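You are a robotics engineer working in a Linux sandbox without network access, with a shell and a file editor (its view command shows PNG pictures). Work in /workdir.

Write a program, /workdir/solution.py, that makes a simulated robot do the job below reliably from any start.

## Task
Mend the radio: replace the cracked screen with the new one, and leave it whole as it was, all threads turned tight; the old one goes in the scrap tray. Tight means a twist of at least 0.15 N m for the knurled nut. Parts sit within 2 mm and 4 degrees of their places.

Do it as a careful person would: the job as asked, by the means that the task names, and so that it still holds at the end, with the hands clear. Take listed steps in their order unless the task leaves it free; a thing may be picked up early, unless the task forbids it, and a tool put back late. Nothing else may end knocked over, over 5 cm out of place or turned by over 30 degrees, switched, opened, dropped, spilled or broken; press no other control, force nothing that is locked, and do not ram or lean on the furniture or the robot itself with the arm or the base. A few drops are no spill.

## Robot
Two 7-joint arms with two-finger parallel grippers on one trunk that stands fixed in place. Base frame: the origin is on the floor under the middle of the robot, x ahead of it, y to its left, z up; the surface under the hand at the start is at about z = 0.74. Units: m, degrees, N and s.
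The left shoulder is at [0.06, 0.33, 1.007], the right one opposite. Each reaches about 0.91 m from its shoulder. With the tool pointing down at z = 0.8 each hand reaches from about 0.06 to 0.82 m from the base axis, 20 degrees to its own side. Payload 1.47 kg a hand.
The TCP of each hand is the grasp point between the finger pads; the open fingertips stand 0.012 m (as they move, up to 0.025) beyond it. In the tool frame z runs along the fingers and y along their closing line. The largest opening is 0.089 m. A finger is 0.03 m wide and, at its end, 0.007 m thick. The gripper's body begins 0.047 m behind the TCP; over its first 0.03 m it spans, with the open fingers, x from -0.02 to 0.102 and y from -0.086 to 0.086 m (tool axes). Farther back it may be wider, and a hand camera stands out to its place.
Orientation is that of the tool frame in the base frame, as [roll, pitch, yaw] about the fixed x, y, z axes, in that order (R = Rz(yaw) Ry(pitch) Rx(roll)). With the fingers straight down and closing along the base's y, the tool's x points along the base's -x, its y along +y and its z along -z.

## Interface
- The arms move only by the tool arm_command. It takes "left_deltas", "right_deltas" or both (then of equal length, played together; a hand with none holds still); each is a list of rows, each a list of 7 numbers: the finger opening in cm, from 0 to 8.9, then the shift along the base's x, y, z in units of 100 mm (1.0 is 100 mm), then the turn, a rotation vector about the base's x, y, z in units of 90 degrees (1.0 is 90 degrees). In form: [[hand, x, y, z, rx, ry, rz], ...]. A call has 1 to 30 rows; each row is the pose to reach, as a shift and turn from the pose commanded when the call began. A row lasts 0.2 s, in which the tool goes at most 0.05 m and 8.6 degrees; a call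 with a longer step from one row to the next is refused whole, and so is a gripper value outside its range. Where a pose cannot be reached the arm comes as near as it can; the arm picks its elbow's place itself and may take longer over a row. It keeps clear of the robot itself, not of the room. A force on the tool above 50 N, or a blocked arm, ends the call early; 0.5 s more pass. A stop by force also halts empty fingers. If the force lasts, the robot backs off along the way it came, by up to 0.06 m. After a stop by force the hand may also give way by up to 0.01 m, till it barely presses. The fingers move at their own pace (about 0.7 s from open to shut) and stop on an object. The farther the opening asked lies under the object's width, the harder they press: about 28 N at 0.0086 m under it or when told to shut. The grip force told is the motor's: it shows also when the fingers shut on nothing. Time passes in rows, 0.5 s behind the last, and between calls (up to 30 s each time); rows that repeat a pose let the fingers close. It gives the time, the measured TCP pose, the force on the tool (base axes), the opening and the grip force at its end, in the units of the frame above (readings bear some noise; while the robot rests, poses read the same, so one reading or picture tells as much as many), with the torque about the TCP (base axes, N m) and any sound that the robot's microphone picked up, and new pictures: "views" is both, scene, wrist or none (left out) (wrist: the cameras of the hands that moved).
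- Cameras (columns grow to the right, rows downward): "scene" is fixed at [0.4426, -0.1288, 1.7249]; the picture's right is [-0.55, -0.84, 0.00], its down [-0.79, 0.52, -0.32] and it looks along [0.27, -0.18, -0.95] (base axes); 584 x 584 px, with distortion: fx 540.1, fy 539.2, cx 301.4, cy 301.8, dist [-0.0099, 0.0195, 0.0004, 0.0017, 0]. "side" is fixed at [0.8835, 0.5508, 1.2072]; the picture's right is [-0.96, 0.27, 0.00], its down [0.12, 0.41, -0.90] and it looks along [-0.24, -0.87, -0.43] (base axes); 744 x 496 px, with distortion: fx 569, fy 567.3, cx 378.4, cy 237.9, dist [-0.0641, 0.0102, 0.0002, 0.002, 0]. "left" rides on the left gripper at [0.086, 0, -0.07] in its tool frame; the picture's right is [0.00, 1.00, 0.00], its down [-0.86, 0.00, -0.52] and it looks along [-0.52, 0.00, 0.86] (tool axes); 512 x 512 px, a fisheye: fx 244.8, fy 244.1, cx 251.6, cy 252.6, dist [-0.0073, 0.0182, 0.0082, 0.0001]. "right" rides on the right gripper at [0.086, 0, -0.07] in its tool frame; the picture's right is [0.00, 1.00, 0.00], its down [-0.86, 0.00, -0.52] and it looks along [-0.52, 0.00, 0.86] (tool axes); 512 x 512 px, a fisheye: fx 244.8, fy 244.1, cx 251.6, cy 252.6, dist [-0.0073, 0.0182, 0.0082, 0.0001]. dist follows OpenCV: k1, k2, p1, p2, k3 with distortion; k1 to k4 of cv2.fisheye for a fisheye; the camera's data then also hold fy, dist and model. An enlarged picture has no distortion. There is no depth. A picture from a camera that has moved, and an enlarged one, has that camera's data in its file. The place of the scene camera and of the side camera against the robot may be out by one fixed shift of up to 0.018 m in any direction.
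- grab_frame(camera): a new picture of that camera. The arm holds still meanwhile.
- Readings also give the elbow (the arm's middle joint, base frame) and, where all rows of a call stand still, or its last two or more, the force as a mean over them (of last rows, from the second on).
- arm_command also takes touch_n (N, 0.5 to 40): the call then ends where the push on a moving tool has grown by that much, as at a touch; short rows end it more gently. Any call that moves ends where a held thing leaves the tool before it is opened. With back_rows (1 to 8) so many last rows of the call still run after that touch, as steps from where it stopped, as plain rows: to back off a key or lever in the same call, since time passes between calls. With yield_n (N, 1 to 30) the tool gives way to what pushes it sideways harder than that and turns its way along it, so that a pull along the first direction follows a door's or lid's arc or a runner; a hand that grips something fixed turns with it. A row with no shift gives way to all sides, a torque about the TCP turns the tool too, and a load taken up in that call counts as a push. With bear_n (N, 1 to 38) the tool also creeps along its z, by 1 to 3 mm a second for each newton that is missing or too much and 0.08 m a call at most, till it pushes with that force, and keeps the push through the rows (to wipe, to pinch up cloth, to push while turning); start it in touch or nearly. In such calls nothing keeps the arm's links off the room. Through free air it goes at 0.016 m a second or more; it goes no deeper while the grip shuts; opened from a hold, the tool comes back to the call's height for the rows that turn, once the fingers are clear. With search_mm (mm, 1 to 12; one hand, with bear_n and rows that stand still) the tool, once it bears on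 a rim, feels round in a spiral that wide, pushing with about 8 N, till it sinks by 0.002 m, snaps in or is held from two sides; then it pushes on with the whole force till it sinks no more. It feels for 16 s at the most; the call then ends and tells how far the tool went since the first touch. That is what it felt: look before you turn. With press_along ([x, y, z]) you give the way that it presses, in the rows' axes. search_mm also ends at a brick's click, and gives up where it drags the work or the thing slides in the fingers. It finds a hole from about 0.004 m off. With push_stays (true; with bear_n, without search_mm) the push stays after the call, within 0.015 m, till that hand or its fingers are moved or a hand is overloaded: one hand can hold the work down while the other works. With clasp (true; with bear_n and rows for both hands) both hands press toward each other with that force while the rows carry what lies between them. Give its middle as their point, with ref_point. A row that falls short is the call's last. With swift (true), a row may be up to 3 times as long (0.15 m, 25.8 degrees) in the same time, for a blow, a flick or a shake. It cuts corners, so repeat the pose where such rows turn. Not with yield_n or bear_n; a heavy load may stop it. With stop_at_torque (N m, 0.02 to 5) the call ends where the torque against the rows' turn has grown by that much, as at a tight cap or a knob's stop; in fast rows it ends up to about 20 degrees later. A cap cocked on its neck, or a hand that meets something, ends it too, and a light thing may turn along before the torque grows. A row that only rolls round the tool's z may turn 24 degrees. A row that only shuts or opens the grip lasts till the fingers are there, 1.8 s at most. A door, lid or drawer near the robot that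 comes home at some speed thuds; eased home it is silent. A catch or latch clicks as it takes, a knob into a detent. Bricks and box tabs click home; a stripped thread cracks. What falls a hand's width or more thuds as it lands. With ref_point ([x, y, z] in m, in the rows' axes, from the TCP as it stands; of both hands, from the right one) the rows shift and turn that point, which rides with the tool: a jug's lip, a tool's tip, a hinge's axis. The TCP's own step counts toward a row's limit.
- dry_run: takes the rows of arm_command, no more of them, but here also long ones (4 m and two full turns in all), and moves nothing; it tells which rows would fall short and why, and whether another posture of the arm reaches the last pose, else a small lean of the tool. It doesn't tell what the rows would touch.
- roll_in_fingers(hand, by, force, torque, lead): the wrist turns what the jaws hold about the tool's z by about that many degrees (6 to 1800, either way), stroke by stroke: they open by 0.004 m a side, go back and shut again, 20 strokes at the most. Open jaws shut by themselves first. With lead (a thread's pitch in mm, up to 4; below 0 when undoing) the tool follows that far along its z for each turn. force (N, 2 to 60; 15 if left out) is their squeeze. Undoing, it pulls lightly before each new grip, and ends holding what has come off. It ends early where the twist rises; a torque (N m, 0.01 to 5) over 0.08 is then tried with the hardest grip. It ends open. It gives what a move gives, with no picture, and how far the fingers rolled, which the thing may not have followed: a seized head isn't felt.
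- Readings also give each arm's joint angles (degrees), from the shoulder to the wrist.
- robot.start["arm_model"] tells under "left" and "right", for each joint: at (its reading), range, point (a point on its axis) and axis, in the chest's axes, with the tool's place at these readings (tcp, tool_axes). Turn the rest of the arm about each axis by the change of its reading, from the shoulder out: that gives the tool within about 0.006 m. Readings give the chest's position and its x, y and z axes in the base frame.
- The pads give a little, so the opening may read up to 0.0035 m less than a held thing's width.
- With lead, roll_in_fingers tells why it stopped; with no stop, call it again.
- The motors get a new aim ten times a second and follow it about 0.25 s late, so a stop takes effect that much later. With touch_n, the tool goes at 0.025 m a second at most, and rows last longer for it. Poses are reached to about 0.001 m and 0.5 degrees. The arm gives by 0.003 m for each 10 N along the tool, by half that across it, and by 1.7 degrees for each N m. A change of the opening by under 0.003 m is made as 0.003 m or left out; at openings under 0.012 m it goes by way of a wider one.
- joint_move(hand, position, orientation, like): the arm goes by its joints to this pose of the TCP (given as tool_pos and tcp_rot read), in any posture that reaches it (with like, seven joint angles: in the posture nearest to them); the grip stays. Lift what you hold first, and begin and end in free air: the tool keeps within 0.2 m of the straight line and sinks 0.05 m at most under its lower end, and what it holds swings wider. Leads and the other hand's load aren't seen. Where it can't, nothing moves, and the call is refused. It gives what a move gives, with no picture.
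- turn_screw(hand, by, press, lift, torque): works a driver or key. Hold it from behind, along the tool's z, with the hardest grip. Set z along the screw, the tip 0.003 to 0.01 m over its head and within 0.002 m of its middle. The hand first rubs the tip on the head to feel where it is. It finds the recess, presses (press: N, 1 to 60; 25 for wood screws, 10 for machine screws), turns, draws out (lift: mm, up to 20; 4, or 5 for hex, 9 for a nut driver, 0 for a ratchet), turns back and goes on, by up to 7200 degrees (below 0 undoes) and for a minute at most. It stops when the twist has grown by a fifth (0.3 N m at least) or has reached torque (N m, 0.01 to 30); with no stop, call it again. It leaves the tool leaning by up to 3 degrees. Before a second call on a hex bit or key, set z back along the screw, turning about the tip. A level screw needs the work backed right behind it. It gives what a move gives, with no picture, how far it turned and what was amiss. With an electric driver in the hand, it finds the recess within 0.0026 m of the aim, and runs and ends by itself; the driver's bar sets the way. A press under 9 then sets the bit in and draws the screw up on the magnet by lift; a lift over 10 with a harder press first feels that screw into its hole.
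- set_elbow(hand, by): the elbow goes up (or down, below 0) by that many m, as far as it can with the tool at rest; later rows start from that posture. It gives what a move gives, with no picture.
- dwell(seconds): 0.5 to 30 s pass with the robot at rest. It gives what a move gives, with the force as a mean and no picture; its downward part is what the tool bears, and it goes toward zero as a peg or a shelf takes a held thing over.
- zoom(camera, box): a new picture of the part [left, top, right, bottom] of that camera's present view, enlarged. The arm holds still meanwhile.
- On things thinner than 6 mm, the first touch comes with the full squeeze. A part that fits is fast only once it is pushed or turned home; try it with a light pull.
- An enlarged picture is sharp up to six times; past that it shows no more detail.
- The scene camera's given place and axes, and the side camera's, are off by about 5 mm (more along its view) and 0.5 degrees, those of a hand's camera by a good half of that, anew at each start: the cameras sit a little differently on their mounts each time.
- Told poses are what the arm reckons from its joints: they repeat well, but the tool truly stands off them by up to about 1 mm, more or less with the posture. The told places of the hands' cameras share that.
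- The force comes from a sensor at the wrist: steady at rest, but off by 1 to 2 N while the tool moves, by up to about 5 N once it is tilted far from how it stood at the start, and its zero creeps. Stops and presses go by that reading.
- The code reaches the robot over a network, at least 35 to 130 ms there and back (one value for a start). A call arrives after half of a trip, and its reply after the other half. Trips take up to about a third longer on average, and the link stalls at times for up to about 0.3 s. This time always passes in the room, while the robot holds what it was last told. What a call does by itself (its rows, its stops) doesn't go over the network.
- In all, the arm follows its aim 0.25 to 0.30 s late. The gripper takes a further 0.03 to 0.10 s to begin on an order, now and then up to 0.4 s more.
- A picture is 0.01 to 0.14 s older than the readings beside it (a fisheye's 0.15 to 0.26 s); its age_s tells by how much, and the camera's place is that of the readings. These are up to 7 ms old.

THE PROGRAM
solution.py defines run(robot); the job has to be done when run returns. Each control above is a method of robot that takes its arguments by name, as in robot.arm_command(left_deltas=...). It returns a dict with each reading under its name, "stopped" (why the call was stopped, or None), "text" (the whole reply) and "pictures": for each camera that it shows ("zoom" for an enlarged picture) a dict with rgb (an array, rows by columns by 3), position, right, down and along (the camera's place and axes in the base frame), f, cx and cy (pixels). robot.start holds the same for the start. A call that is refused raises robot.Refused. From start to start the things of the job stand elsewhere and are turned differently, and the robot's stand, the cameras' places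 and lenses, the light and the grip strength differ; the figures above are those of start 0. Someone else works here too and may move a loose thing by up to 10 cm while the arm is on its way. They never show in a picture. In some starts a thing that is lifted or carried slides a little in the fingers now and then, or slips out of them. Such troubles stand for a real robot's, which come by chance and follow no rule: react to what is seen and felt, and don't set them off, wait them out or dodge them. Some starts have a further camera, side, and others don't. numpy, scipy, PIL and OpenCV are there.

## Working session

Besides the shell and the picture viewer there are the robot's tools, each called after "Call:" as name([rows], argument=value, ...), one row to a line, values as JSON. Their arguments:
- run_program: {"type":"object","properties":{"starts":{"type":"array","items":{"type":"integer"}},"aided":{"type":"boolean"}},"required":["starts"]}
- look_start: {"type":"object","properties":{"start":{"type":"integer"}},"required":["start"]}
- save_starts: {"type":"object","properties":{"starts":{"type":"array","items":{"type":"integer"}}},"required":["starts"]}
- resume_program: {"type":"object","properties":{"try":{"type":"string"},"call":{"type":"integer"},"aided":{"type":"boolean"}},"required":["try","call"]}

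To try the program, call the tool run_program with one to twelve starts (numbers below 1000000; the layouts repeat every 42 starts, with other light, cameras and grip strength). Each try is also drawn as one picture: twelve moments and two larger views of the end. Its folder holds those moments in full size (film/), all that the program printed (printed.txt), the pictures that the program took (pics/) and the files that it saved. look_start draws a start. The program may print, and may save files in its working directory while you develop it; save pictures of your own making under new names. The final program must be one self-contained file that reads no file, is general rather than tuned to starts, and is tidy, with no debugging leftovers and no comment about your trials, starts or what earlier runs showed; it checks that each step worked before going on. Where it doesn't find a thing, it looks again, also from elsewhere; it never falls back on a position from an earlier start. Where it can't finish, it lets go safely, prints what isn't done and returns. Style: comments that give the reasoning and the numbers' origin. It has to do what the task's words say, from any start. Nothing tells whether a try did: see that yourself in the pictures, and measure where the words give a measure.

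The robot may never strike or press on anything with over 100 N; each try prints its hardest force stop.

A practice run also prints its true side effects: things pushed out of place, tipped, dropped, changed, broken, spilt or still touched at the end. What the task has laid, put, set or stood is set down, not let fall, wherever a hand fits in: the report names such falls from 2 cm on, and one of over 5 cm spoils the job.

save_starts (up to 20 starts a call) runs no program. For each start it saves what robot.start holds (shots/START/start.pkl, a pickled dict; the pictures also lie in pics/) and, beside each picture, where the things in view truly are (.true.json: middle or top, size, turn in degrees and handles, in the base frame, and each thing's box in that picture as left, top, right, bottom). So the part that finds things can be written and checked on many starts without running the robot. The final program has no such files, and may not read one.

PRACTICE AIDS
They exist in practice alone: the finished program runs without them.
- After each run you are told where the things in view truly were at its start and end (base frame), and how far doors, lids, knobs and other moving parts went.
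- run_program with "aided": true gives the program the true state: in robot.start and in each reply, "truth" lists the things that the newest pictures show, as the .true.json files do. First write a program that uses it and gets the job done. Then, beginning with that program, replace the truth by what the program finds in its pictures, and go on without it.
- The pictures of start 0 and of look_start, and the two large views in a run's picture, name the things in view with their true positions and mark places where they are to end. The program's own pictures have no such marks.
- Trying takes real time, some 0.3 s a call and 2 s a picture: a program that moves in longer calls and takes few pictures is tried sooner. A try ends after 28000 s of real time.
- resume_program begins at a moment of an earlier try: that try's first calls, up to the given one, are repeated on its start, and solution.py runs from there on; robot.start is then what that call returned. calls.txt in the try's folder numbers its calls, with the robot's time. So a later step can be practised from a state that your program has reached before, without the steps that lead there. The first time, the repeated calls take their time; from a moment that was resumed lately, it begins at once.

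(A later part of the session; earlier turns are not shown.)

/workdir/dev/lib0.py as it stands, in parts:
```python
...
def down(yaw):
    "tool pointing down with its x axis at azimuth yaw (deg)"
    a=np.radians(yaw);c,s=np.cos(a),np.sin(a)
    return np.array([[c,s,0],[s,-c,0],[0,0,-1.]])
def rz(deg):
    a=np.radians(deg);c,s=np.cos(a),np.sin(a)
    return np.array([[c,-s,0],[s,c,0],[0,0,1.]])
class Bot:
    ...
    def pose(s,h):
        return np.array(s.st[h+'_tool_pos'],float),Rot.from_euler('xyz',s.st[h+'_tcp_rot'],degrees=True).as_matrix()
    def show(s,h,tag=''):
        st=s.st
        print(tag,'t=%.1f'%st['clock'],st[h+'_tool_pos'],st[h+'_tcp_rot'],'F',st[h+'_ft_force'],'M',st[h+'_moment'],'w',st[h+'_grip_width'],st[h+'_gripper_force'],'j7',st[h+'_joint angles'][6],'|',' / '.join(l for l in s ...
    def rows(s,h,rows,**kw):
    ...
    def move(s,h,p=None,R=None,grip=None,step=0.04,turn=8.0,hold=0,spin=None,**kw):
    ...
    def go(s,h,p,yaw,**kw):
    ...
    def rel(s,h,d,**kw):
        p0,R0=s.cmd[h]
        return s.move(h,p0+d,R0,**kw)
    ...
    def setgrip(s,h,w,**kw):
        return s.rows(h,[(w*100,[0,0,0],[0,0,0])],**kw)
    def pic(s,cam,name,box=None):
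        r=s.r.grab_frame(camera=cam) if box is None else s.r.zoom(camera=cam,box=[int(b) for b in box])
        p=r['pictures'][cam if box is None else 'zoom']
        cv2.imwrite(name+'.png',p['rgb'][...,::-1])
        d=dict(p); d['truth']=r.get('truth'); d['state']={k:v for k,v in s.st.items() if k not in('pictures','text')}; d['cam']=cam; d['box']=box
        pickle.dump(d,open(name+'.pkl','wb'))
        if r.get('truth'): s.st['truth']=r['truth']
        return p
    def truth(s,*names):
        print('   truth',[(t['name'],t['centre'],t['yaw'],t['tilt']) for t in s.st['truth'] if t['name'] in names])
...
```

View /workdir/v/m0.png

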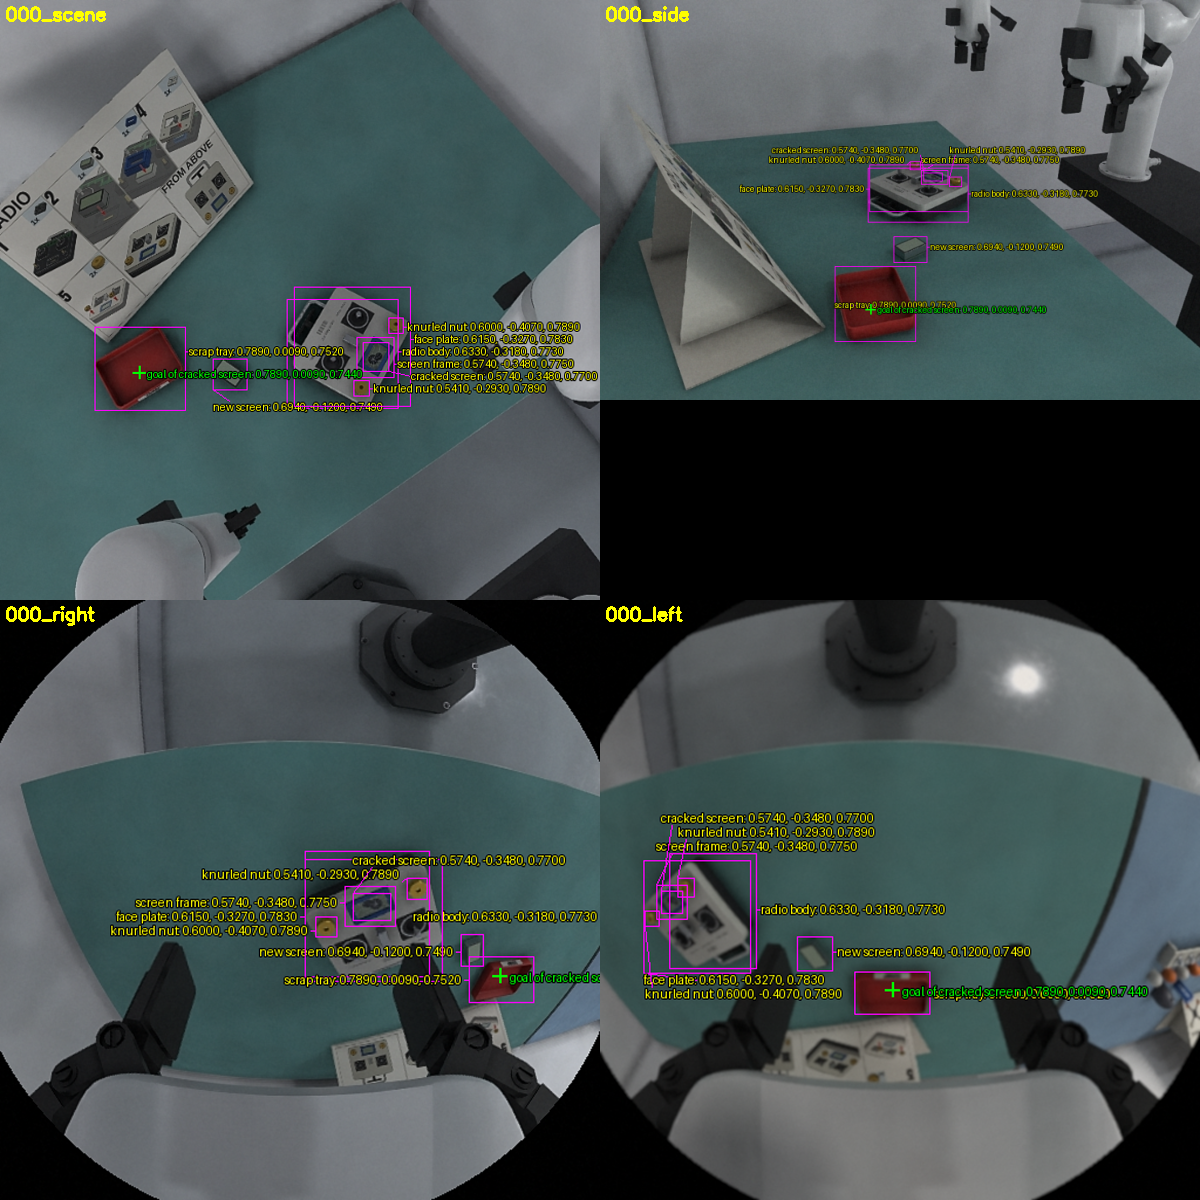

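View /workdir/v/m.png

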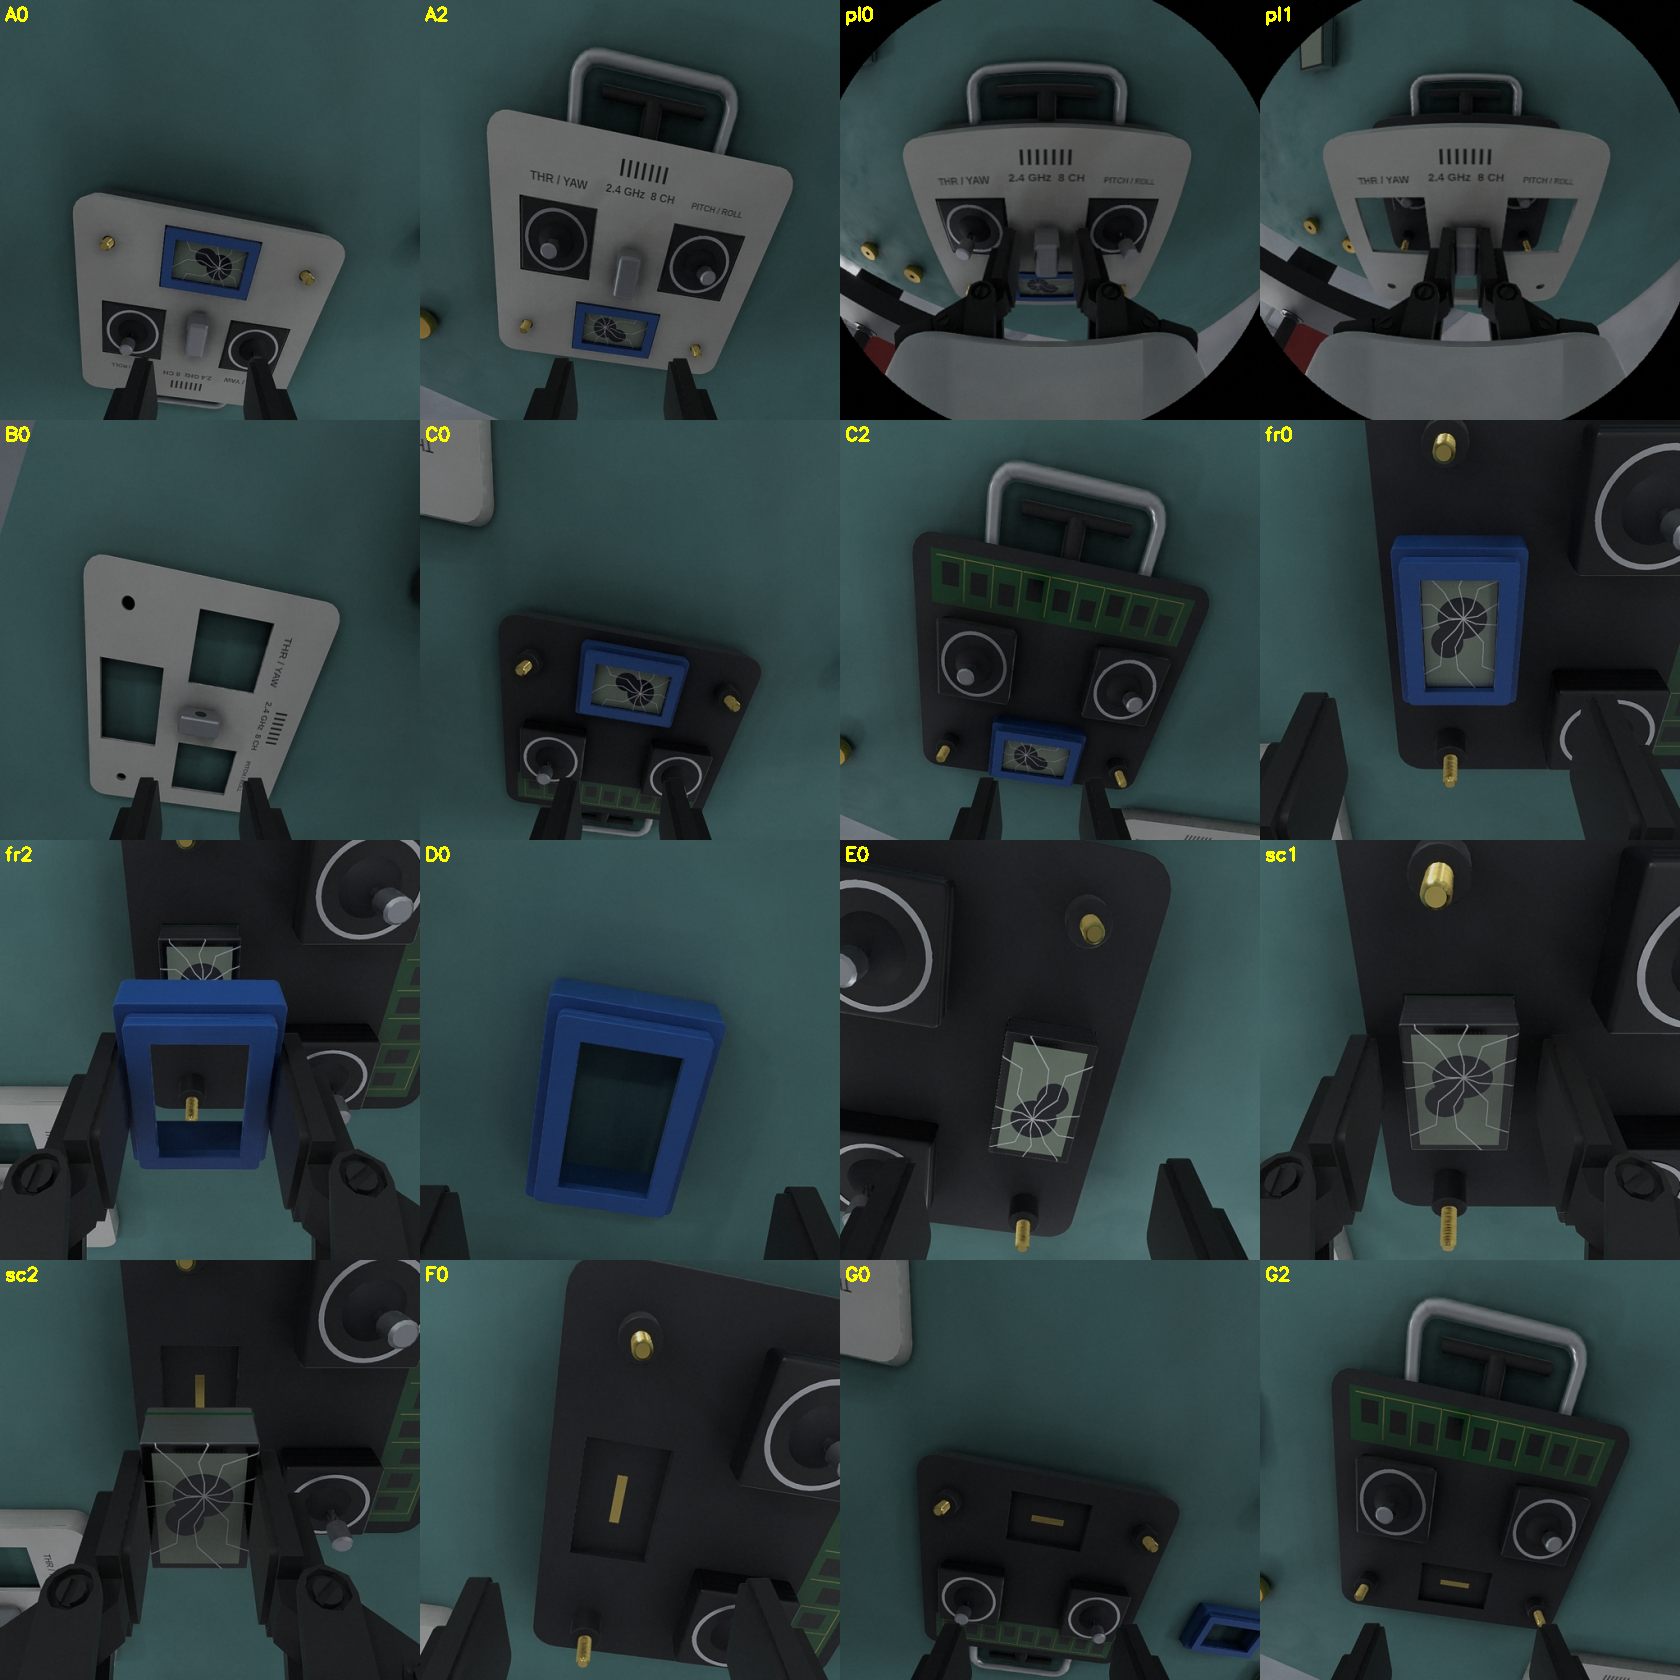

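```bash
cd /workdir; cat > dev/e11.py <<'EOF'
def run(robot):
    b=Bot(robot); h='right'
    b.pic('scene','s0'); b.truth('radio body','face plate','screen frame','cracked screen')
    yaw=-63; R=rz(yaw); c=np.array([.6143,-.3264,.74])
    def loc(ref): return (R.T@(b.pose(h)[0]-ref))*1000
    def lift(d):
        for k in range(4):
            r=b.rel(h,[0,0,d/4],step=.01,hold=1); b.show(h,'lift %s'%r['stopped'])
    lug=c+R@[0,.004,0]
    b.go(h,lug+[0,0,.11],yaw+90,grip=.035)
    b.move(h,lug+[0,0,.070],step=.02); b.setgrip(h,0); b.show(h,'grip'); lift(.056)
    b.pic(h,'pl0',[106,100,406,400]); b.truth('face plate','radio body')
    # plate tests
    for off in [(0,0,0),(.001,0,0),(.002,0,0),(.0035,0,0),(0,.002,0),(0,-.002,0),(0,0,2)]:
        p=lug+R@[off[0],off[1],0]
        b.move(h,p+[0,0,.105],down(yaw+90+off[2]))
        b.move(h,p+[0,0,.066],step=.004,touch_n=3); b.show(h,'PLATE touch %s'%(off,)); print('     local',loc(lug))
        if b.pose(h)[0][2]>.8115:
            b.rows(h,[(0,[0,0,0],[0,0,0])]*10,bear_n=4); b.show(h,'   bear'); print('     local',loc(lug))
        b.move(h,b.cmd[h][0]*[1,1,0]+[0,0,.85],step=.008)
    b.move(h,lug+[0,0,.126],down(yaw+90)); b.pic(h,'pl1',[106,100,406,400]); b.truth('face plate','radio body')
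    pk=np.array([.53,-.57,.74])
    b.move(h,pk+[0,0,.126]); b.move(h,pk+[0,0,.055],step=.02)
    b.move(h,pk+[0,0,.035],step=.003,touch_n=3); b.show(h,'down'); b.setgrip(h,.035)
    b.rel(h,[0,0,.09])
    fr=c+R@[0,-.046,0]
    b.go(h,fr+[0,0,.11],yaw+180,grip=.062); b.pic(h,'fr0',[156,150,356,350]); b.truth('radio body','screen frame','cracked screen')
    b.move(h,fr+[0,0,.052],step=.02); b.setgrip(h,0); b.show(h,'grip'); lift(.03)
    for off in [(0,0,0),(.001,0,0),(.002,0,0),(.003,0,0),(-.002,0,0),(0,.001,0),(0,.002,0),(0,-.002,0),(0,0,3)]:
        p=fr+R@[off[0],off[1],0]
        b.move(h,p+[0,0,.074],down(yaw+180+off[2]))
        b.move(h,p+[0,0,.048],step=.003,touch_n=3); b.show(h,'FRAME touch %s'%(off,)); print('     local',loc(fr))
        if b.pose(h)[0][2]>.7935:
            b.rows(h,[(0,[0,0,0],[0,0,0])]*10,bear_n=4); b.show(h,'   bear'); print('     local',loc(fr))
        b.move(h,b.cmd[h][0]*[1,1,0]+[0,0,.815],step=.008)
    b.move(h,fr+[0,0,.11],down(yaw+180)); b.pic(h,'fr2',[146,170,366,390]); b.truth('radio body','screen frame','cracked screen')
    pk=np.array([.56,-.15,.74])
    b.move(h,pk+[0,0,.11]); b.move(h,pk+[0,0,.04],step=.02)
    b.move(h,pk+[0,0,.015],step=.003,touch_n=3); b.show(h,'down'); b.setgrip(h,.062)
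    b.rel(h,[0,0,.07])
    b.go(h,fr+[0,0,.11],yaw+180,grip=.05); b.pic(h,'sc0',[156,150,356,350]); b.truth('radio body','cracked screen')
    b.move(h,fr+[0,0,.053],step=.02); b.setgrip(h,0); b.show(h,'grip'); lift(.016)
    for off in [(0,0,0),(.001,0,0),(.002,0,0),(.003,0,0),(-.002,0,0),(0,.001,0),(0,.002,0),(0,-.002,0),(0,0,3)]:
        p=fr+R@[off[0],off[1],0]
        b.move(h,p+[0,0,.064],down(yaw+180+off[2]))
        b.move(h,p+[0,0,.049],step=.002,touch_n=3); b.show(h,'SCREEN touch %s'%(off,)); print('     local',loc(fr))
        if b.pose(h)[0][2]>.7945:
            b.rows(h,[(0,[0,0,0],[0,0,0])]*10,bear_n=4); b.show(h,'   bear'); print('     local',loc(fr))
        b.move(h,b.cmd[h][0]*[1,1,0]+[0,0,.805],step=.008)
    b.pic(h,'sc1',[146,170,366,390]); b.truth('radio body','cracked screen')
    p=fr+R@[.002,.002,0]
    b.move(h,p+[0,0,.064],down(yaw+180)); b.move(h,p+[0,0,.048],step=.002,touch_n=3); b.show(h,'touch')
    b.rows(h,[(0,[0,0,0],[0,0,0])]*5,bear_n=5,search_mm=4); b.show(h,'   search'); print('     local',loc(fr))
    b.pic(h,'sc2',[146,170,366,390]); b.truth('radio body','cracked screen')
    b.setgrip(h,.05); b.move(h,fr+[0,0,.11]); b.pic(h,'sc3',[146,170,366,390]); b.truth('radio body','cracked screen')
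EOF
cat dev/lib0.py dev/e11.py > solution.py
```

```text
(no output)
```

Call:
resume_program(try="runs/010_start0", call=109, aided=true)

```text
start 0: the program ran to its end; ended at 410 s after 143 calls; force stops 0; side effects: none; picture: runs/017_start0/film.png
truly, at the start (base frame, m): radio body middle [0.633, -0.318, 0.773], turned -63.0 degrees; new screen middle [0.694, -0.12, 0.749], turned -157.0 degrees; screen frame middle [0.574, -0.348, 0.775], turned -63.0 degrees; face plate middle [0.615, -0.327, 0.783], turned -63.0 degrees; knurled nut middle [0.541, -0.293, 0.789], turned -63.0 degrees; knurled nut middle [0.6, -0.407, 0.789], turned -63.0 degrees; cracked screen middle [0.574, -0.348, 0.77], turned -63.0 degrees; scrap top [0.789, 0.009, 0.744], turned -90.0 degrees; scrap tray middle [0.789, 0.009, 0.752], turned -90.0 degrees
truly, at the end (base frame, m): radio body middle [0.632, -0.317, 0.773], turned -63.0 degrees; new screen middle [0.694, -0.12, 0.749], turned -157.0 degrees; screen frame middle [0.56, -0.15, 0.749], turned -63.0 degrees; face plate middle [0.527, -0.571, 0.757], turned -63.0 degrees; knurled nut middle [0.46, -0.219, 0.747], turned 28.0 degrees; knurled nut middle [0.46, -0.149, 0.747], turned 21.0 degrees; cracked screen middle [0.573, -0.347, 0.77], turned -62.0 degrees; scrap top [0.789, 0.009, 0.744], turned -90.0 degrees; scrap tray middle [0.789, 0.009, 0.752], turned -90.0 degrees
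-92.4 | 
     local [-0.4774  0.789  56.8   ]
SCREEN touch (0, 0.002, 0) t=383.1 [0.5758, -0.3458, 0.7972] [-179.9, 0.0, 116.9] F [0.7, 0.7, 0.2] M [-0.09, 0.07, 0.0] w 0.0318 28.1 j7 -92.4 | stopped in row 5 (right hand): the force on the tool changed by as much as was asked; the commanded pose now lies on the row's line, as far along as the tool got
     local [-0.1931  2.8888 57.2   ]
   bear t=385.8 [0.5759, -0.3454, 0.7972] [179.9, 0.1, 116.9] F [0.6, -0.3, 4.2] M [-0.05, 0.07, 0.0] w 0.0318 27.9 j7 -92.3 | 
     local [-0.5041  3.1595 57.2   ]
SCREEN touch (0, -0.002, 0) t=389.1 [0.5713, -0.3488, 0.7972] [-179.9, 0.0, 116.9] F [0.4, 0.6, 0.0] M [-0.08, 0.08, 0.01] w 0.0318 27.7 j7 -92.9 | stopped in row 5 (right hand): the force on the tool changed by as much as was asked; the commanded pose now lies on the row's line, as far along as the tool got
     local [ 0.437  -2.4827 57.2   ]
   bear t=391.8 [0.5714, -0.3487, 0.7972] [-179.9, 0.1, 116.9] F [0.5, -0.3, 3.9] M [-0.07, 0.13, 0.02] w 0.0318 27.8 j7 -92.8 | 
     local [ 0.3933 -2.3482 57.2   ]
SCREEN touch (0, 0, 3) t=395.2 [0.5727, -0.3477, 0.7973] [-179.9, 0.0, 119.8] F [0.5, 0.2, 0.0] M [-0.05, 0.07, 0.01] w 0.0318 27.9 j7 -95.4 | stopped in row 5 (right hand): the force on the tool changed by as much as was asked; the commanded pose now lies on the row's line, as far along as the tool got
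     local [ 0.0924 -0.7359 57.3   ]
   bear t=397.9 [0.5732, -0.3475, 0.7971] [-179.8, 0.3, 119.8] F [-0.1, 0.6, 3.5] M [-0.19, 0.11, -0.02] w 0.0318 27.5 j7 -95.1 | 
     local [ 0.1412 -0.1996 57.1   ]
   truth [('radio body', [0.632, -0.317, 0.773], -63.0, 0), ('cracked screen', [0.573, -0.348, 0.78], -60.0, 0)]
touch t=401.2 [0.5758, -0.3477, 0.7973] [-179.9, 0.1, 116.9] F [0.5, 0.5, 0.1] M [-0.09, 0.06, 0.0] w 0.0318 28.1 j7 -92.9 | stopped in row 4 (right hand): the force on the tool changed by as much as was asked; the commanded pose now lies on the row's line, as far along as the tool got
   search t=406.8 [0.5727, -0.3462, 0.7927] [-179.8, -0.1, 117.7] F [0.7, 0.4, 0.7] M [-0.12, 0.05, 0.0] w 0.0318 27.8 j7 -93.4 | stopped in row 5 (right hand): it sank and bears again, or is held from two sides; the commanded pose is now the measured one
     local [-1.2441 -0.0549 52.7   ]
   truth [('radio body', [0.632, -0.317, 0.773], -63.0, 0), ('cracked screen', [0.573, -0.347, 0.771], -62.0, 0)]
   truth [('radio body', [0.632, -0.317, 0.773], -63.0, 0), ('cracked screen', [0.573, -0.347, 0.77], -62.0, 0)]
```

```bash
cd /workdir; cut -c1-175 runs/017_start0/printed.txt
```

```text
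   truth [('radio body', [0.632, -0.317, 0.773], -63.0, 0), ('screen frame', [0.574, -0.347, 0.775], -63.0, 0), ('face plate', [0.614, -0.326, 0.783], -63.0, 0), ('cracked scr
grip t=201.1 [0.6179, -0.3249, 0.8098] [179.9, 0.0, 27.1] F [0.4, 0.2, 0.0] M [-0.09, 0.02, -0.01] w 0.0141 28.4 j7 -2.2 | 
lift None t=202.3 [0.6179, -0.3241, 0.8241] [180.0, 0.0, 27.1] F [0.4, 0.3, -0.9] M [-0.04, 0.06, 0.0] w 0.0141 28.1 j7 -3.0 | 
lift None t=203.6 [0.6178, -0.3249, 0.8378] [-179.9, 0.1, 27.1] F [0.3, 0.2, -1.1] M [-0.03, 0.04, 0.0] w 0.0141 28.2 j7 -3.9 | 
lift None t=204.9 [0.6177, -0.3248, 0.8523] [-180.0, 0.0, 27.1] F [0.4, 0.2, -1.1] M [-0.03, 0.06, 0.0] w 0.0141 27.7 j7 -4.7 | 
lift None t=206.2 [0.618, -0.3242, 0.8662] [-180.0, 0.0, 27.1] F [0.2, 0.1, -0.9] M [-0.01, 0.03, 0.0] w 0.0141 27.8 j7 -5.4 | 
   truth [('radio body', [0.632, -0.317, 0.773], -63.0, 0), ('face plate', [0.614, -0.326, 0.839], -63.0, 0)]
PLATE touch (0, 0, 0) t=210.0 [0.6185, -0.3247, 0.8097] [-180.0, 0.0, 27.1] F [0.3, 0.4, 0.2] M [-0.07, -0.11, 0.04] w 0.0141 27.6 j7 -2.3 | stopped in row 10 (right hand): th
     local [ 0.392  0.514 69.7  ]
PLATE touch (0.001, 0, 0) t=215.4 [0.6186, -0.3254, 0.8141] [-179.9, 0.1, 27.1] F [0.2, 0.2, 0.0] M [-0.02, 0.08, 0.01] w 0.0141 28.1 j7 -3.2 | stopped in row 10 (right hand):
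     local [ 1.0612  0.2853 74.1   ]
   bear t=218.0 [0.6187, -0.3254, 0.8139] [-179.8, 0.2, 27.1] F [0.3, -0.1, 2.7] M [0.01, 0.22, 0.01] w 0.0141 27.9 j7 -3.3 | 
     local [ 1.1066  0.3744 73.9   ]
PLATE touch (0.002, 0, 0) t=222.7 [0.6183, -0.3273, 0.8231] [-180.0, 0.1, 27.1] F [0.4, 0.5, 0.2] M [-0.15, 0.09, -0.01] w 0.0141 27.9 j7 -4.2 | stopped in row 7 (right hand):
     local [ 2.6179 -0.8446 83.1   ]
   bear t=225.5 [0.619, -0.3263, 0.823] [-180.0, 0.3, 27.1] F [0.3, 0.2, 2.6] M [-0.21, 0.24, 0.03] w 0.0141 27.6 j7 -4.1 | 
     local [ 2.0447  0.2331 83.    ]
PLATE touch (0.0035, 0, 0) t=229.9 [0.6193, -0.3271, 0.8231] [180.0, 0.1, 27.1] F [0.4, 0.6, 0.3] M [-0.08, 0.1, 0.0] w 0.0141 27.4 j7 -4.6 | stopped in row 7 (right hand): th
     local [ 2.8937  0.1372 83.1   ]
   bear t=232.6 [0.6191, -0.3279, 0.8228] [-180.0, 0.3, 27.1] F [0.4, 0.4, 2.6] M [-0.15, 0.21, -0.01] w 0.0141 28.0 j7 -4.7 | 
     local [ 3.5157 -0.4042 82.8   ]
PLATE touch (0, 0.002, 0) t=237.0 [0.6193, -0.3243, 0.8228] [-179.9, 0.1, 27.1] F [0.4, 0.4, -1.5] M [-0.08, 0.07, 0.01] w 0.0141 28.5 j7 -4.7 | stopped in row 7 (right hand):
     local [ 0.3988  1.4084 82.8   ]
   bear t=239.7 [0.619, -0.324, 0.8132] [-180.0, 0.5, 27.2] F [-0.4, -0.5, 3.6] M [-0.16, 0.4, 0.01] w 0.0141 28.3 j7 -4.3 | 
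     local [-0.0047  1.2773 73.2   ]
PLATE touch (0, -0.002, 0) t=244.8 [0.6172, -0.3249, 0.8141] [180.0, 0.1, 27.2] F [0.9, -0.1, 0.1] M [-0.04, 0.12, 0.04] w 0.0141 27.4 j7 -4.9 | stopped in row 10 (right hand)
     local [-0.0199 -0.7351 74.1   ]
   bear t=247.5 [0.6173, -0.3248, 0.8141] [180.0, 0.2, 27.1] F [0.6, 0.1, 2.7] M [-0.12, 0.18, 0.02] w 0.0141 27.6 j7 -4.9 | 
     local [-0.0636 -0.6006 74.1   ]
PLATE touch (0, 0, 2) t=252.1 [0.6175, -0.325, 0.8228] [-179.9, 0.1, 29.0] F [0.4, 0.9, 0.2] M [-0.07, 0.13, -0.02] w 0.0141 27.4 j7 -7.5 | stopped in row 7 (right hand): the 
     local [ 0.2054 -0.5132 82.8   ]
   bear t=254.8 [0.6175, -0.3249, 0.8226] [-179.9, 0.3, 29.0] F [0.5, 0.5, 2.8] M [-0.09, 0.27, -0.01] w 0.0141 27.7 j7 -7.5 | 
     local [ 0.1163 -0.4678 82.6   ]
   truth [('radio body', [0.632, -0.317, 0.773], -63.0, 0), ('face plate', [0.614, -0.326, 0.838], -63.0, 1)]
down t=262.4 [0.5301, -0.57, 0.7841] [-179.9, 0.0, 26.9] F [0.9, 0.0, -0.5] M [0.01, 0.07, -0.03] w 0.0141 27.9 j7 -32.9 | stopped in row 5 (right hand): the force on the tool
   truth [('radio body', [0.632, -0.317, 0.773], -63.0, 0), ('screen frame', [0.573, -0.347, 0.775], -63.0, 0), ('cracked screen', [0.573, -0.347, 0.77], -63.0, 0)]
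grip t=271.0 [0.5725, -0.3469, 0.7919] [-179.9, 0.1, 116.8] F [0.5, 0.5, 0.1] M [-0.09, 0.08, 0.0] w 0.0451 27.7 j7 -89.3 | 
lift None t=272.1 [0.5729, -0.3476, 0.7993] [-179.9, 0.1, 116.8] F [0.6, 0.4, -0.2] M [-0.07, 0.1, 0.01] w 0.0451 27.8 j7 -89.9 | 
lift None t=273.2 [0.5727, -0.3475, 0.807] [-179.9, 0.1, 116.8] F [0.6, 0.2, -0.4] M [-0.03, 0.08, 0.0] w 0.0451 27.8 j7 -89.9 | 
lift None t=274.3 [0.5727, -0.3474, 0.8142] [-179.9, 0.1, 116.8] F [0.6, 0.5, -0.5] M [-0.08, 0.09, 0.0] w 0.0451 28.4 j7 -90.5 | 
lift None t=275.4 [0.5729, -0.3475, 0.8222] [-179.9, 0.1, 116.8] F [0.5, 0.4, -0.2] M [-0.06, 0.07, 0.0] w 0.0451 27.9 j7 -91.0 | 
FRAME touch (0, 0, 0) t=278.8 [0.5734, -0.3467, 0.792] [-179.9, 0.0, 116.8] F [0.7, 0.5, 0.2] M [-0.06, 0.11, 0.01] w 0.0451 28.2 j7 -89.1 | stopped in row 9 (right hand): the
     local [-0.4808  0.3418 52.    ]
FRAME touch (0.001, 0, 0) t=283.5 [0.5736, -0.3478, 0.7919] [-179.9, 0.0, 116.8] F [0.8, 0.5, 0.6] M [-0.05, 0.14, 0.0] w 0.0451 28.3 j7 -89.5 | stopped in row 9 (right hand):
     local [ 0.5901  0.0206 51.9   ]
FRAME touch (0.002, 0, 0) t=287.2 [0.5744, -0.3495, 0.8059] [-179.9, 0.0, 116.8] F [0.7, 0.4, 0.4] M [-0.07, 0.1, 0.0] w 0.0451 27.8 j7 -90.8 | stopped in row 5 (right hand): 
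     local [ 2.468  -0.0383 65.9   ]
   bear t=289.9 [0.5748, -0.3493, 0.8058] [-179.9, 0.0, 116.8] F [0.1, 0.1, 4.1] M [0.02, 0.18, 0.02] w 0.0451 27.6 j7 -90.9 | 
     local [ 2.4714  0.4089 65.8   ]
FRAME touch (0.003, 0, 0) t=293.3 [0.5742, -0.35, 0.8059] [-179.9, 0.1, 116.8] F [0.6, 0.4, 0.5] M [-0.06, 0.1, 0.01] w 0.0451 28.1 j7 -91.0 | stopped in row 4 (right hand): t
     local [ 2.8227 -0.4435 65.9   ]
   bear t=296.0 [0.5745, -0.3499, 0.8058] [-179.9, -0.1, 116.9] F [-0.7, 0.0, 4.4] M [0.0, 0.17, 0.04] w 0.0451 27.4 j7 -91.1 | 
     local [ 2.8698 -0.1308 65.8   ]
FRAME touch (-0.002, 0, 0) t=299.5 [0.5723, -0.3456, 0.8057] [-179.9, 0.1, 116.8] F [0.4, 0.6, 0.5] M [-0.08, 0.07, 0.0] w 0.0451 28.2 j7 -90.6 | stopped in row 4 (right hand)
     local [-1.9603 -0.1389 65.7   ]
   bear t=302.1 [0.572, -0.3454, 0.8055] [-180.0, 0.4, 116.8] F [-0.2, 0.2, 4.2] M [-0.21, 0.11, -0.03] w 0.0451 27.8 j7 -90.3 | 
     local [-2.2747 -0.3154 65.5   ]
FRAME touch (0, 0.001, 0) t=305.6 [0.5743, -0.3464, 0.8049] [-179.8, 0.1, 116.9] F [-0.2, 0.2, 0.4] M [-0.11, 0.15, 0.03] w 0.0451 27.9 j7 -90.8 | stopped in row 4 (right hand
     local [-0.3395  1.2799 64.9   ]
   bear t=308.2 [0.5739, -0.3468, 0.7917] [-179.9, 0.0, 116.8] F [0.2, 0.2, 2.0] M [-0.02, 0.15, 0.01] w 0.0451 27.8 j7 -90.1 | 
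     local [-0.1647  0.7419 51.7   ]
FRAME touch (0, 0.002, 0) t=311.9 [0.5754, -0.3461, 0.8057] [-179.9, 0.1, 116.8] F [0.5, 0.6, 0.3] M [-0.07, 0.1, 0.0] w 0.0451 28.3 j7 -91.0 | stopped in row 5 (right hand): 
     local [-0.1074  2.3962 65.7   ]
   bear t=314.6 [0.5756, -0.3464, 0.8056] [-179.9, 0.1, 116.8] F [0.6, 0.9, 3.7] M [-0.06, 0.2, -0.01] w 0.0451 28.3 j7 -91.1 | 
     local [ 0.2507  2.4382 65.6   ]
FRAME touch (0, -0.002, 0) t=318.0 [0.5715, -0.3481, 0.8058] [-179.9, 0.1, 116.8] F [0.6, 0.4, 0.5] M [-0.05, 0.11, 0.01] w 0.0451 28.3 j7 -91.4 | stopped in row 5 (right hand
     local [-0.096  -1.9867 65.8   ]
   bear t=320.7 [0.5715, -0.3485, 0.8056] [179.9, 0.0, 116.8] F [0.4, 0.9, 3.8] M [0.0, 0.07, 0.01] w 0.0451 27.6 j7 -91.5 | 
     local [ 0.2605 -2.1683 65.6   ]
FRAME touch (0, 0, 3) t=324.4 [0.5732, -0.3465, 0.8051] [-179.9, 0.2, 119.7] F [0.3, 0.2, 0.5] M [-0.1, 0.11, 0.0] w 0.0451 27.8 j7 -93.8 | stopped in row 5 (right hand): the 
     local [-0.7498  0.2544 65.1   ]
   bear t=327.1 [0.5731, -0.3473, 0.7918] [-179.9, 0.1, 119.6] F [0.3, 0.4, 1.8] M [-0.06, 0.11, -0.01] w 0.0451 27.2 j7 -93.1 | 
     local [-0.0824 -0.1979 51.8   ]
   truth [('radio body', [0.632, -0.317, 0.773], -63.0, 0), ('screen frame', [0.573, -0.347, 0.832], -63.0, 0), ('cracked screen', [0.573, -0.347, 0.77], -62.0, 0)]
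down t=334.6 [0.5601, -0.15, 0.766] [-179.9, 0.0, 117.2] F [0.6, 0.4, 0.1] M [-0.07, 0.07, -0.01] w 0.0451 27.6 j7 -68.3 | stopped in row 7 (right hand): the force on the tool
   truth [('radio body', [0.632, -0.317, 0.773], -63.0, 0), ('cracked screen', [0.573, -0.347, 0.77], -62.0, 0)]
grip t=341.1 [0.5726, -0.3464, 0.7924] [-179.9, 0.0, 116.9] F [0.7, 0.4, -0.1] M [-0.07, 0.11, 0.0] w 0.0318 27.5 j7 -91.3 | 
lift None t=342.1 [0.5733, -0.3469, 0.796] [-179.9, 0.0, 117.0] F [-0.3, 0.9, -0.1] M [-0.03, 0.12, 0.01] w 0.0318 27.9 j7 -91.7 | 
lift None t=343.2 [0.5728, -0.347, 0.8006] [-179.9, 0.1, 116.9] F [0.5, 0.6, -0.5] M [-0.09, 0.07, -0.01] w 0.0318 28.2 j7 -92.0 | 
lift None t=344.3 [0.5726, -0.3471, 0.8047] [-179.9, 0.1, 116.9] F [0.6, 0.6, -0.6] M [-0.09, 0.09, 0.0] w 0.0318 28.3 j7 -92.3 | 
lift None t=345.3 [0.5727, -0.3472, 0.8087] [-179.9, 0.1, 116.9] F [0.4, 0.3, -0.7] M [-0.06, 0.06, -0.01] w 0.0318 27.7 j7 -92.6 | 
SCREEN touch (0, 0, 0) t=348.6 [0.5731, -0.3469, 0.7923] [-179.9, 0.0, 116.9] F [0.4, 0.3, -0.1] M [-0.06, 0.08, 0.01] w 0.0318 27.7 j7 -91.5 | stopped in row 8 (right hand): 
     local [-0.4388 -0.0163 52.3   ]
SCREEN touch (0.001, 0, 0) t=352.4 [0.5738, -0.347, 0.7964] [-179.8, 0.0, 117.0] F [0.0, 0.3, 0.0] M [-0.02, 0.11, 0.01] w 0.0318 28.2 j7 -92.0 | stopped in row 7 (right hand)
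     local [-0.0319  0.562  56.4   ]
   bear t=355.1 [0.5737, -0.3471, 0.7962] [-180.0, 0.0, 117.1] F [-2.0, 2.2, 4.5] M [-0.02, 0.11, 0.06] w 0.0318 28.7 j7 -92.2 | 
     local [ 0.0118  0.4275 56.2   ]
SCREEN touch (0.002, 0, 0) t=358.6 [0.5739, -0.3504, 0.7972] [-179.9, 0.1, 117.0] F [0.8, 0.4, -0.2] M [-0.08, 0.09, 0.0] w 0.0318 27.7 j7 -92.5 | stopped in row 5 (right hand
     local [ 3.0429 -0.8924 57.2   ]
   bear t=361.3 [0.5747, -0.35, 0.7972] [-179.9, 0.3, 116.9] F [-0.8, 0.4, 3.7] M [-0.18, 0.06, -0.03] w 0.0318 27.6 j7 -92.2 | 
     local [ 3.0497  0.002  57.2   ]
SCREEN touch (0.003, 0, 0) t=364.6 [0.5749, -0.35, 0.7974] [-179.9, 0.1, 116.9] F [0.5, 0.3, 0.3] M [-0.08, 0.08, -0.01] w 0.0318 27.7 j7 -92.5 | stopped in row 5 (right hand)
     local [ 3.1405  0.1802 57.4   ]
   bear t=367.3 [0.5744, -0.35, 0.7973] [-179.9, 0.3, 116.9] F [-0.5, 0.5, 3.9] M [-0.17, 0.08, -0.03] w 0.0318 27.9 j7 -92.3 | 
     local [ 2.9135 -0.2653 57.3   ]
SCREEN touch (-0.002, 0, 0) t=370.8 [0.573, -0.3466, 0.7959] [-179.9, 0.1, 117.0] F [0.8, -0.2, -0.7] M [-0.11, 0.08, 0.02] w 0.0318 27.3 j7 -92.2 | stopped in row 6 (right ha
     local [-0.7515  0.0308 55.9   ]
   bear t=373.4 [0.5723, -0.3465, 0.7923] [-180.0, 0.1, 116.9] F [2.2, -1.3, 2.2] M [-0.08, 0.04, 0.02] w 0.0318 28.0 j7 -91.9 | 
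     local [-1.1584 -0.5475 52.3   ]
SCREEN touch (0, 0.001, 0) t=376.9 [0.574, -0.3462, 0.7973] [-179.9, 0.0, 117.0] F [0.2, 0.1, 0.2] M [-0.05, 0.08, 0.01] w 0.0318 27.6 j7 -92.4 | stopped in row 5 (right hand)
     local [-0.6539  1.1034 57.3   ]
   bear t=379.6 [0.5738, -0.3465, 0.7968] [-179.8, 0.0, 117.0] F [-2.1, -1.1, 3.1] M [-0.05, 0.12, 0.04] w 0.0318 28.1 j7 -92.4 | 
     local [-0.4774  0.789  56.8   ]
SCREEN touch (0, 0.002, 0) t=383.1 [0.5758, -0.3458, 0.7972] [-179.9, 0.0, 116.9] F [0.7, 0.7, 0.2] M [-0.09, 0.07, 0.0] w 0.0318 28.1 j7 -92.4 | stopped in row 5 (right hand)
     local [-0.1931  2.8888 57.2   ]
   bear t=385.8 [0.5759, -0.3454, 0.7972] [179.9, 0.1, 116.9] F [0.6, -0.3, 4.2] M [-0.05, 0.07, 0.0] w 0.0318 27.9 j7 -92.3 | 
     local [-0.5041  3.1595 57.2   ]
SCREEN touch (0, -0.002, 0) t=389.1 [0.5713, -0.3488, 0.7972] [-179.9, 0.0, 116.9] F [0.4, 0.6, 0.0] M [-0.08, 0.08, 0.01] w 0.0318 27.7 j7 -92.9 | stopped in row 5 (right han
     local [ 0.437  -2.4827 57.2   ]
   bear t=391.8 [0.5714, -0.3487, 0.7972] [-179.9, 0.1, 116.9] F [0.5, -0.3, 3.9] M [-0.07, 0.13, 0.02] w 0.0318 27.8 j7 -92.8 | 
     local [ 0.3933 -2.3482 57.2   ]
SCREEN touch (0, 0, 3) t=395.2 [0.5727, -0.3477, 0.7973] [-179.9, 0.0, 119.8] F [0.5, 0.2, 0.0] M [-0.05, 0.07, 0.01] w 0.0318 27.9 j7 -95.4 | stopped in row 5 (right hand): t
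     local [ 0.0924 -0.7359 57.3   ]
   bear t=397.9 [0.5732, -0.3475, 0.7971] [-179.8, 0.3, 119.8] F [-0.1, 0.6, 3.5] M [-0.19, 0.11, -0.02] w 0.0318 27.5 j7 -95.1 | 
     local [ 0.1412 -0.1996 57.1   ]
   truth [('radio body', [0.632, -0.317, 0.773], -63.0, 0), ('cracked screen', [0.573, -0.348, 0.78], -60.0, 0)]
touch t=401.2 [0.5758, -0.3477, 0.7973] [-179.9, 0.1, 116.9] F [0.5, 0.5, 0.1] M [-0.09, 0.06, 0.0] w 0.0318 28.1 j7 -92.9 | stopped in row 4 (right hand): the force on the to
   search t=406.8 [0.5727, -0.3462, 0.7927] [-179.8, -0.1, 117.7] F [0.7, 0.4, 0.7] M [-0.12, 0.05, 0.0] w 0.0318 27.8 j7 -93.4 | stopped in row 5 (right hand): it sank and be
     local [-1.2441 -0.0549 52.7   ]
   truth [('radio body', [0.632, -0.317, 0.773], -63.0, 0), ('cracked screen', [0.573, -0.347, 0.771], -62.0, 0)]
   truth [('radio body', [0.632, -0.317, 0.773], -63.0, 0), ('cracked screen', [0.573, -0.347, 0.77], -62.0, 0)]
```

```bash
cd /workdir; cat > dev/e12.py <<'EOF'
def run(robot):
    b=Bot(robot); h='right'
    p0=np.array([.57,-.35,.90]); b.go(h,p0,30)
    def rep(tag):
        p,R=b.pose(h); c,Rc=b.cmd[h]
        print(tag,'cmd',np.round((c-p0)*1000,2),'meas',np.round((p-p0)*1000,2),'rot',b.st[h+'_tcp_rot'],'cmdyaw %.2f'%np.degrees(np.arctan2(Rc[1,0],Rc[0,0])),b.st[h+'_joint angles'],'t',b.st['clock'])
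    for ax in range(3):
        for k in range(12):
            d=np.zeros(3); d[ax]=.0003*k
            b.move(h,p0+d); rep('ax%d'%ax)
    for k in range(10):
        b.move(h,p0,down(30+.2*k)); rep('yaw')
    for k in range(8):
        b.move(h,p0,Rot.from_rotvec([0,.2*k,0],degrees=True).as_matrix()@down(30)); rep('pitch')
    for k in range(8):
        b.move(h,p0+[0,0,.02],down(30)); b.move(h,p0+[.0003*k,0,0],hold=3); rep('from above')
    for k in range(8):
        b.move(h,p0+[0,0,.02],down(30)); b.move(h,p0+[.0003*k,0,0],step=.003,touch_n=3); rep('touch mode')
    for k in range(8):
        b.move(h,p0+[.0003*k,0,0],yield_n=5); rep('yield mode'); print(b.st['text'].split('chest axes')[1][60:300])
EOF
cat dev/lib0.py dev/e12.py > solution.py
```

```text
(no output)
```

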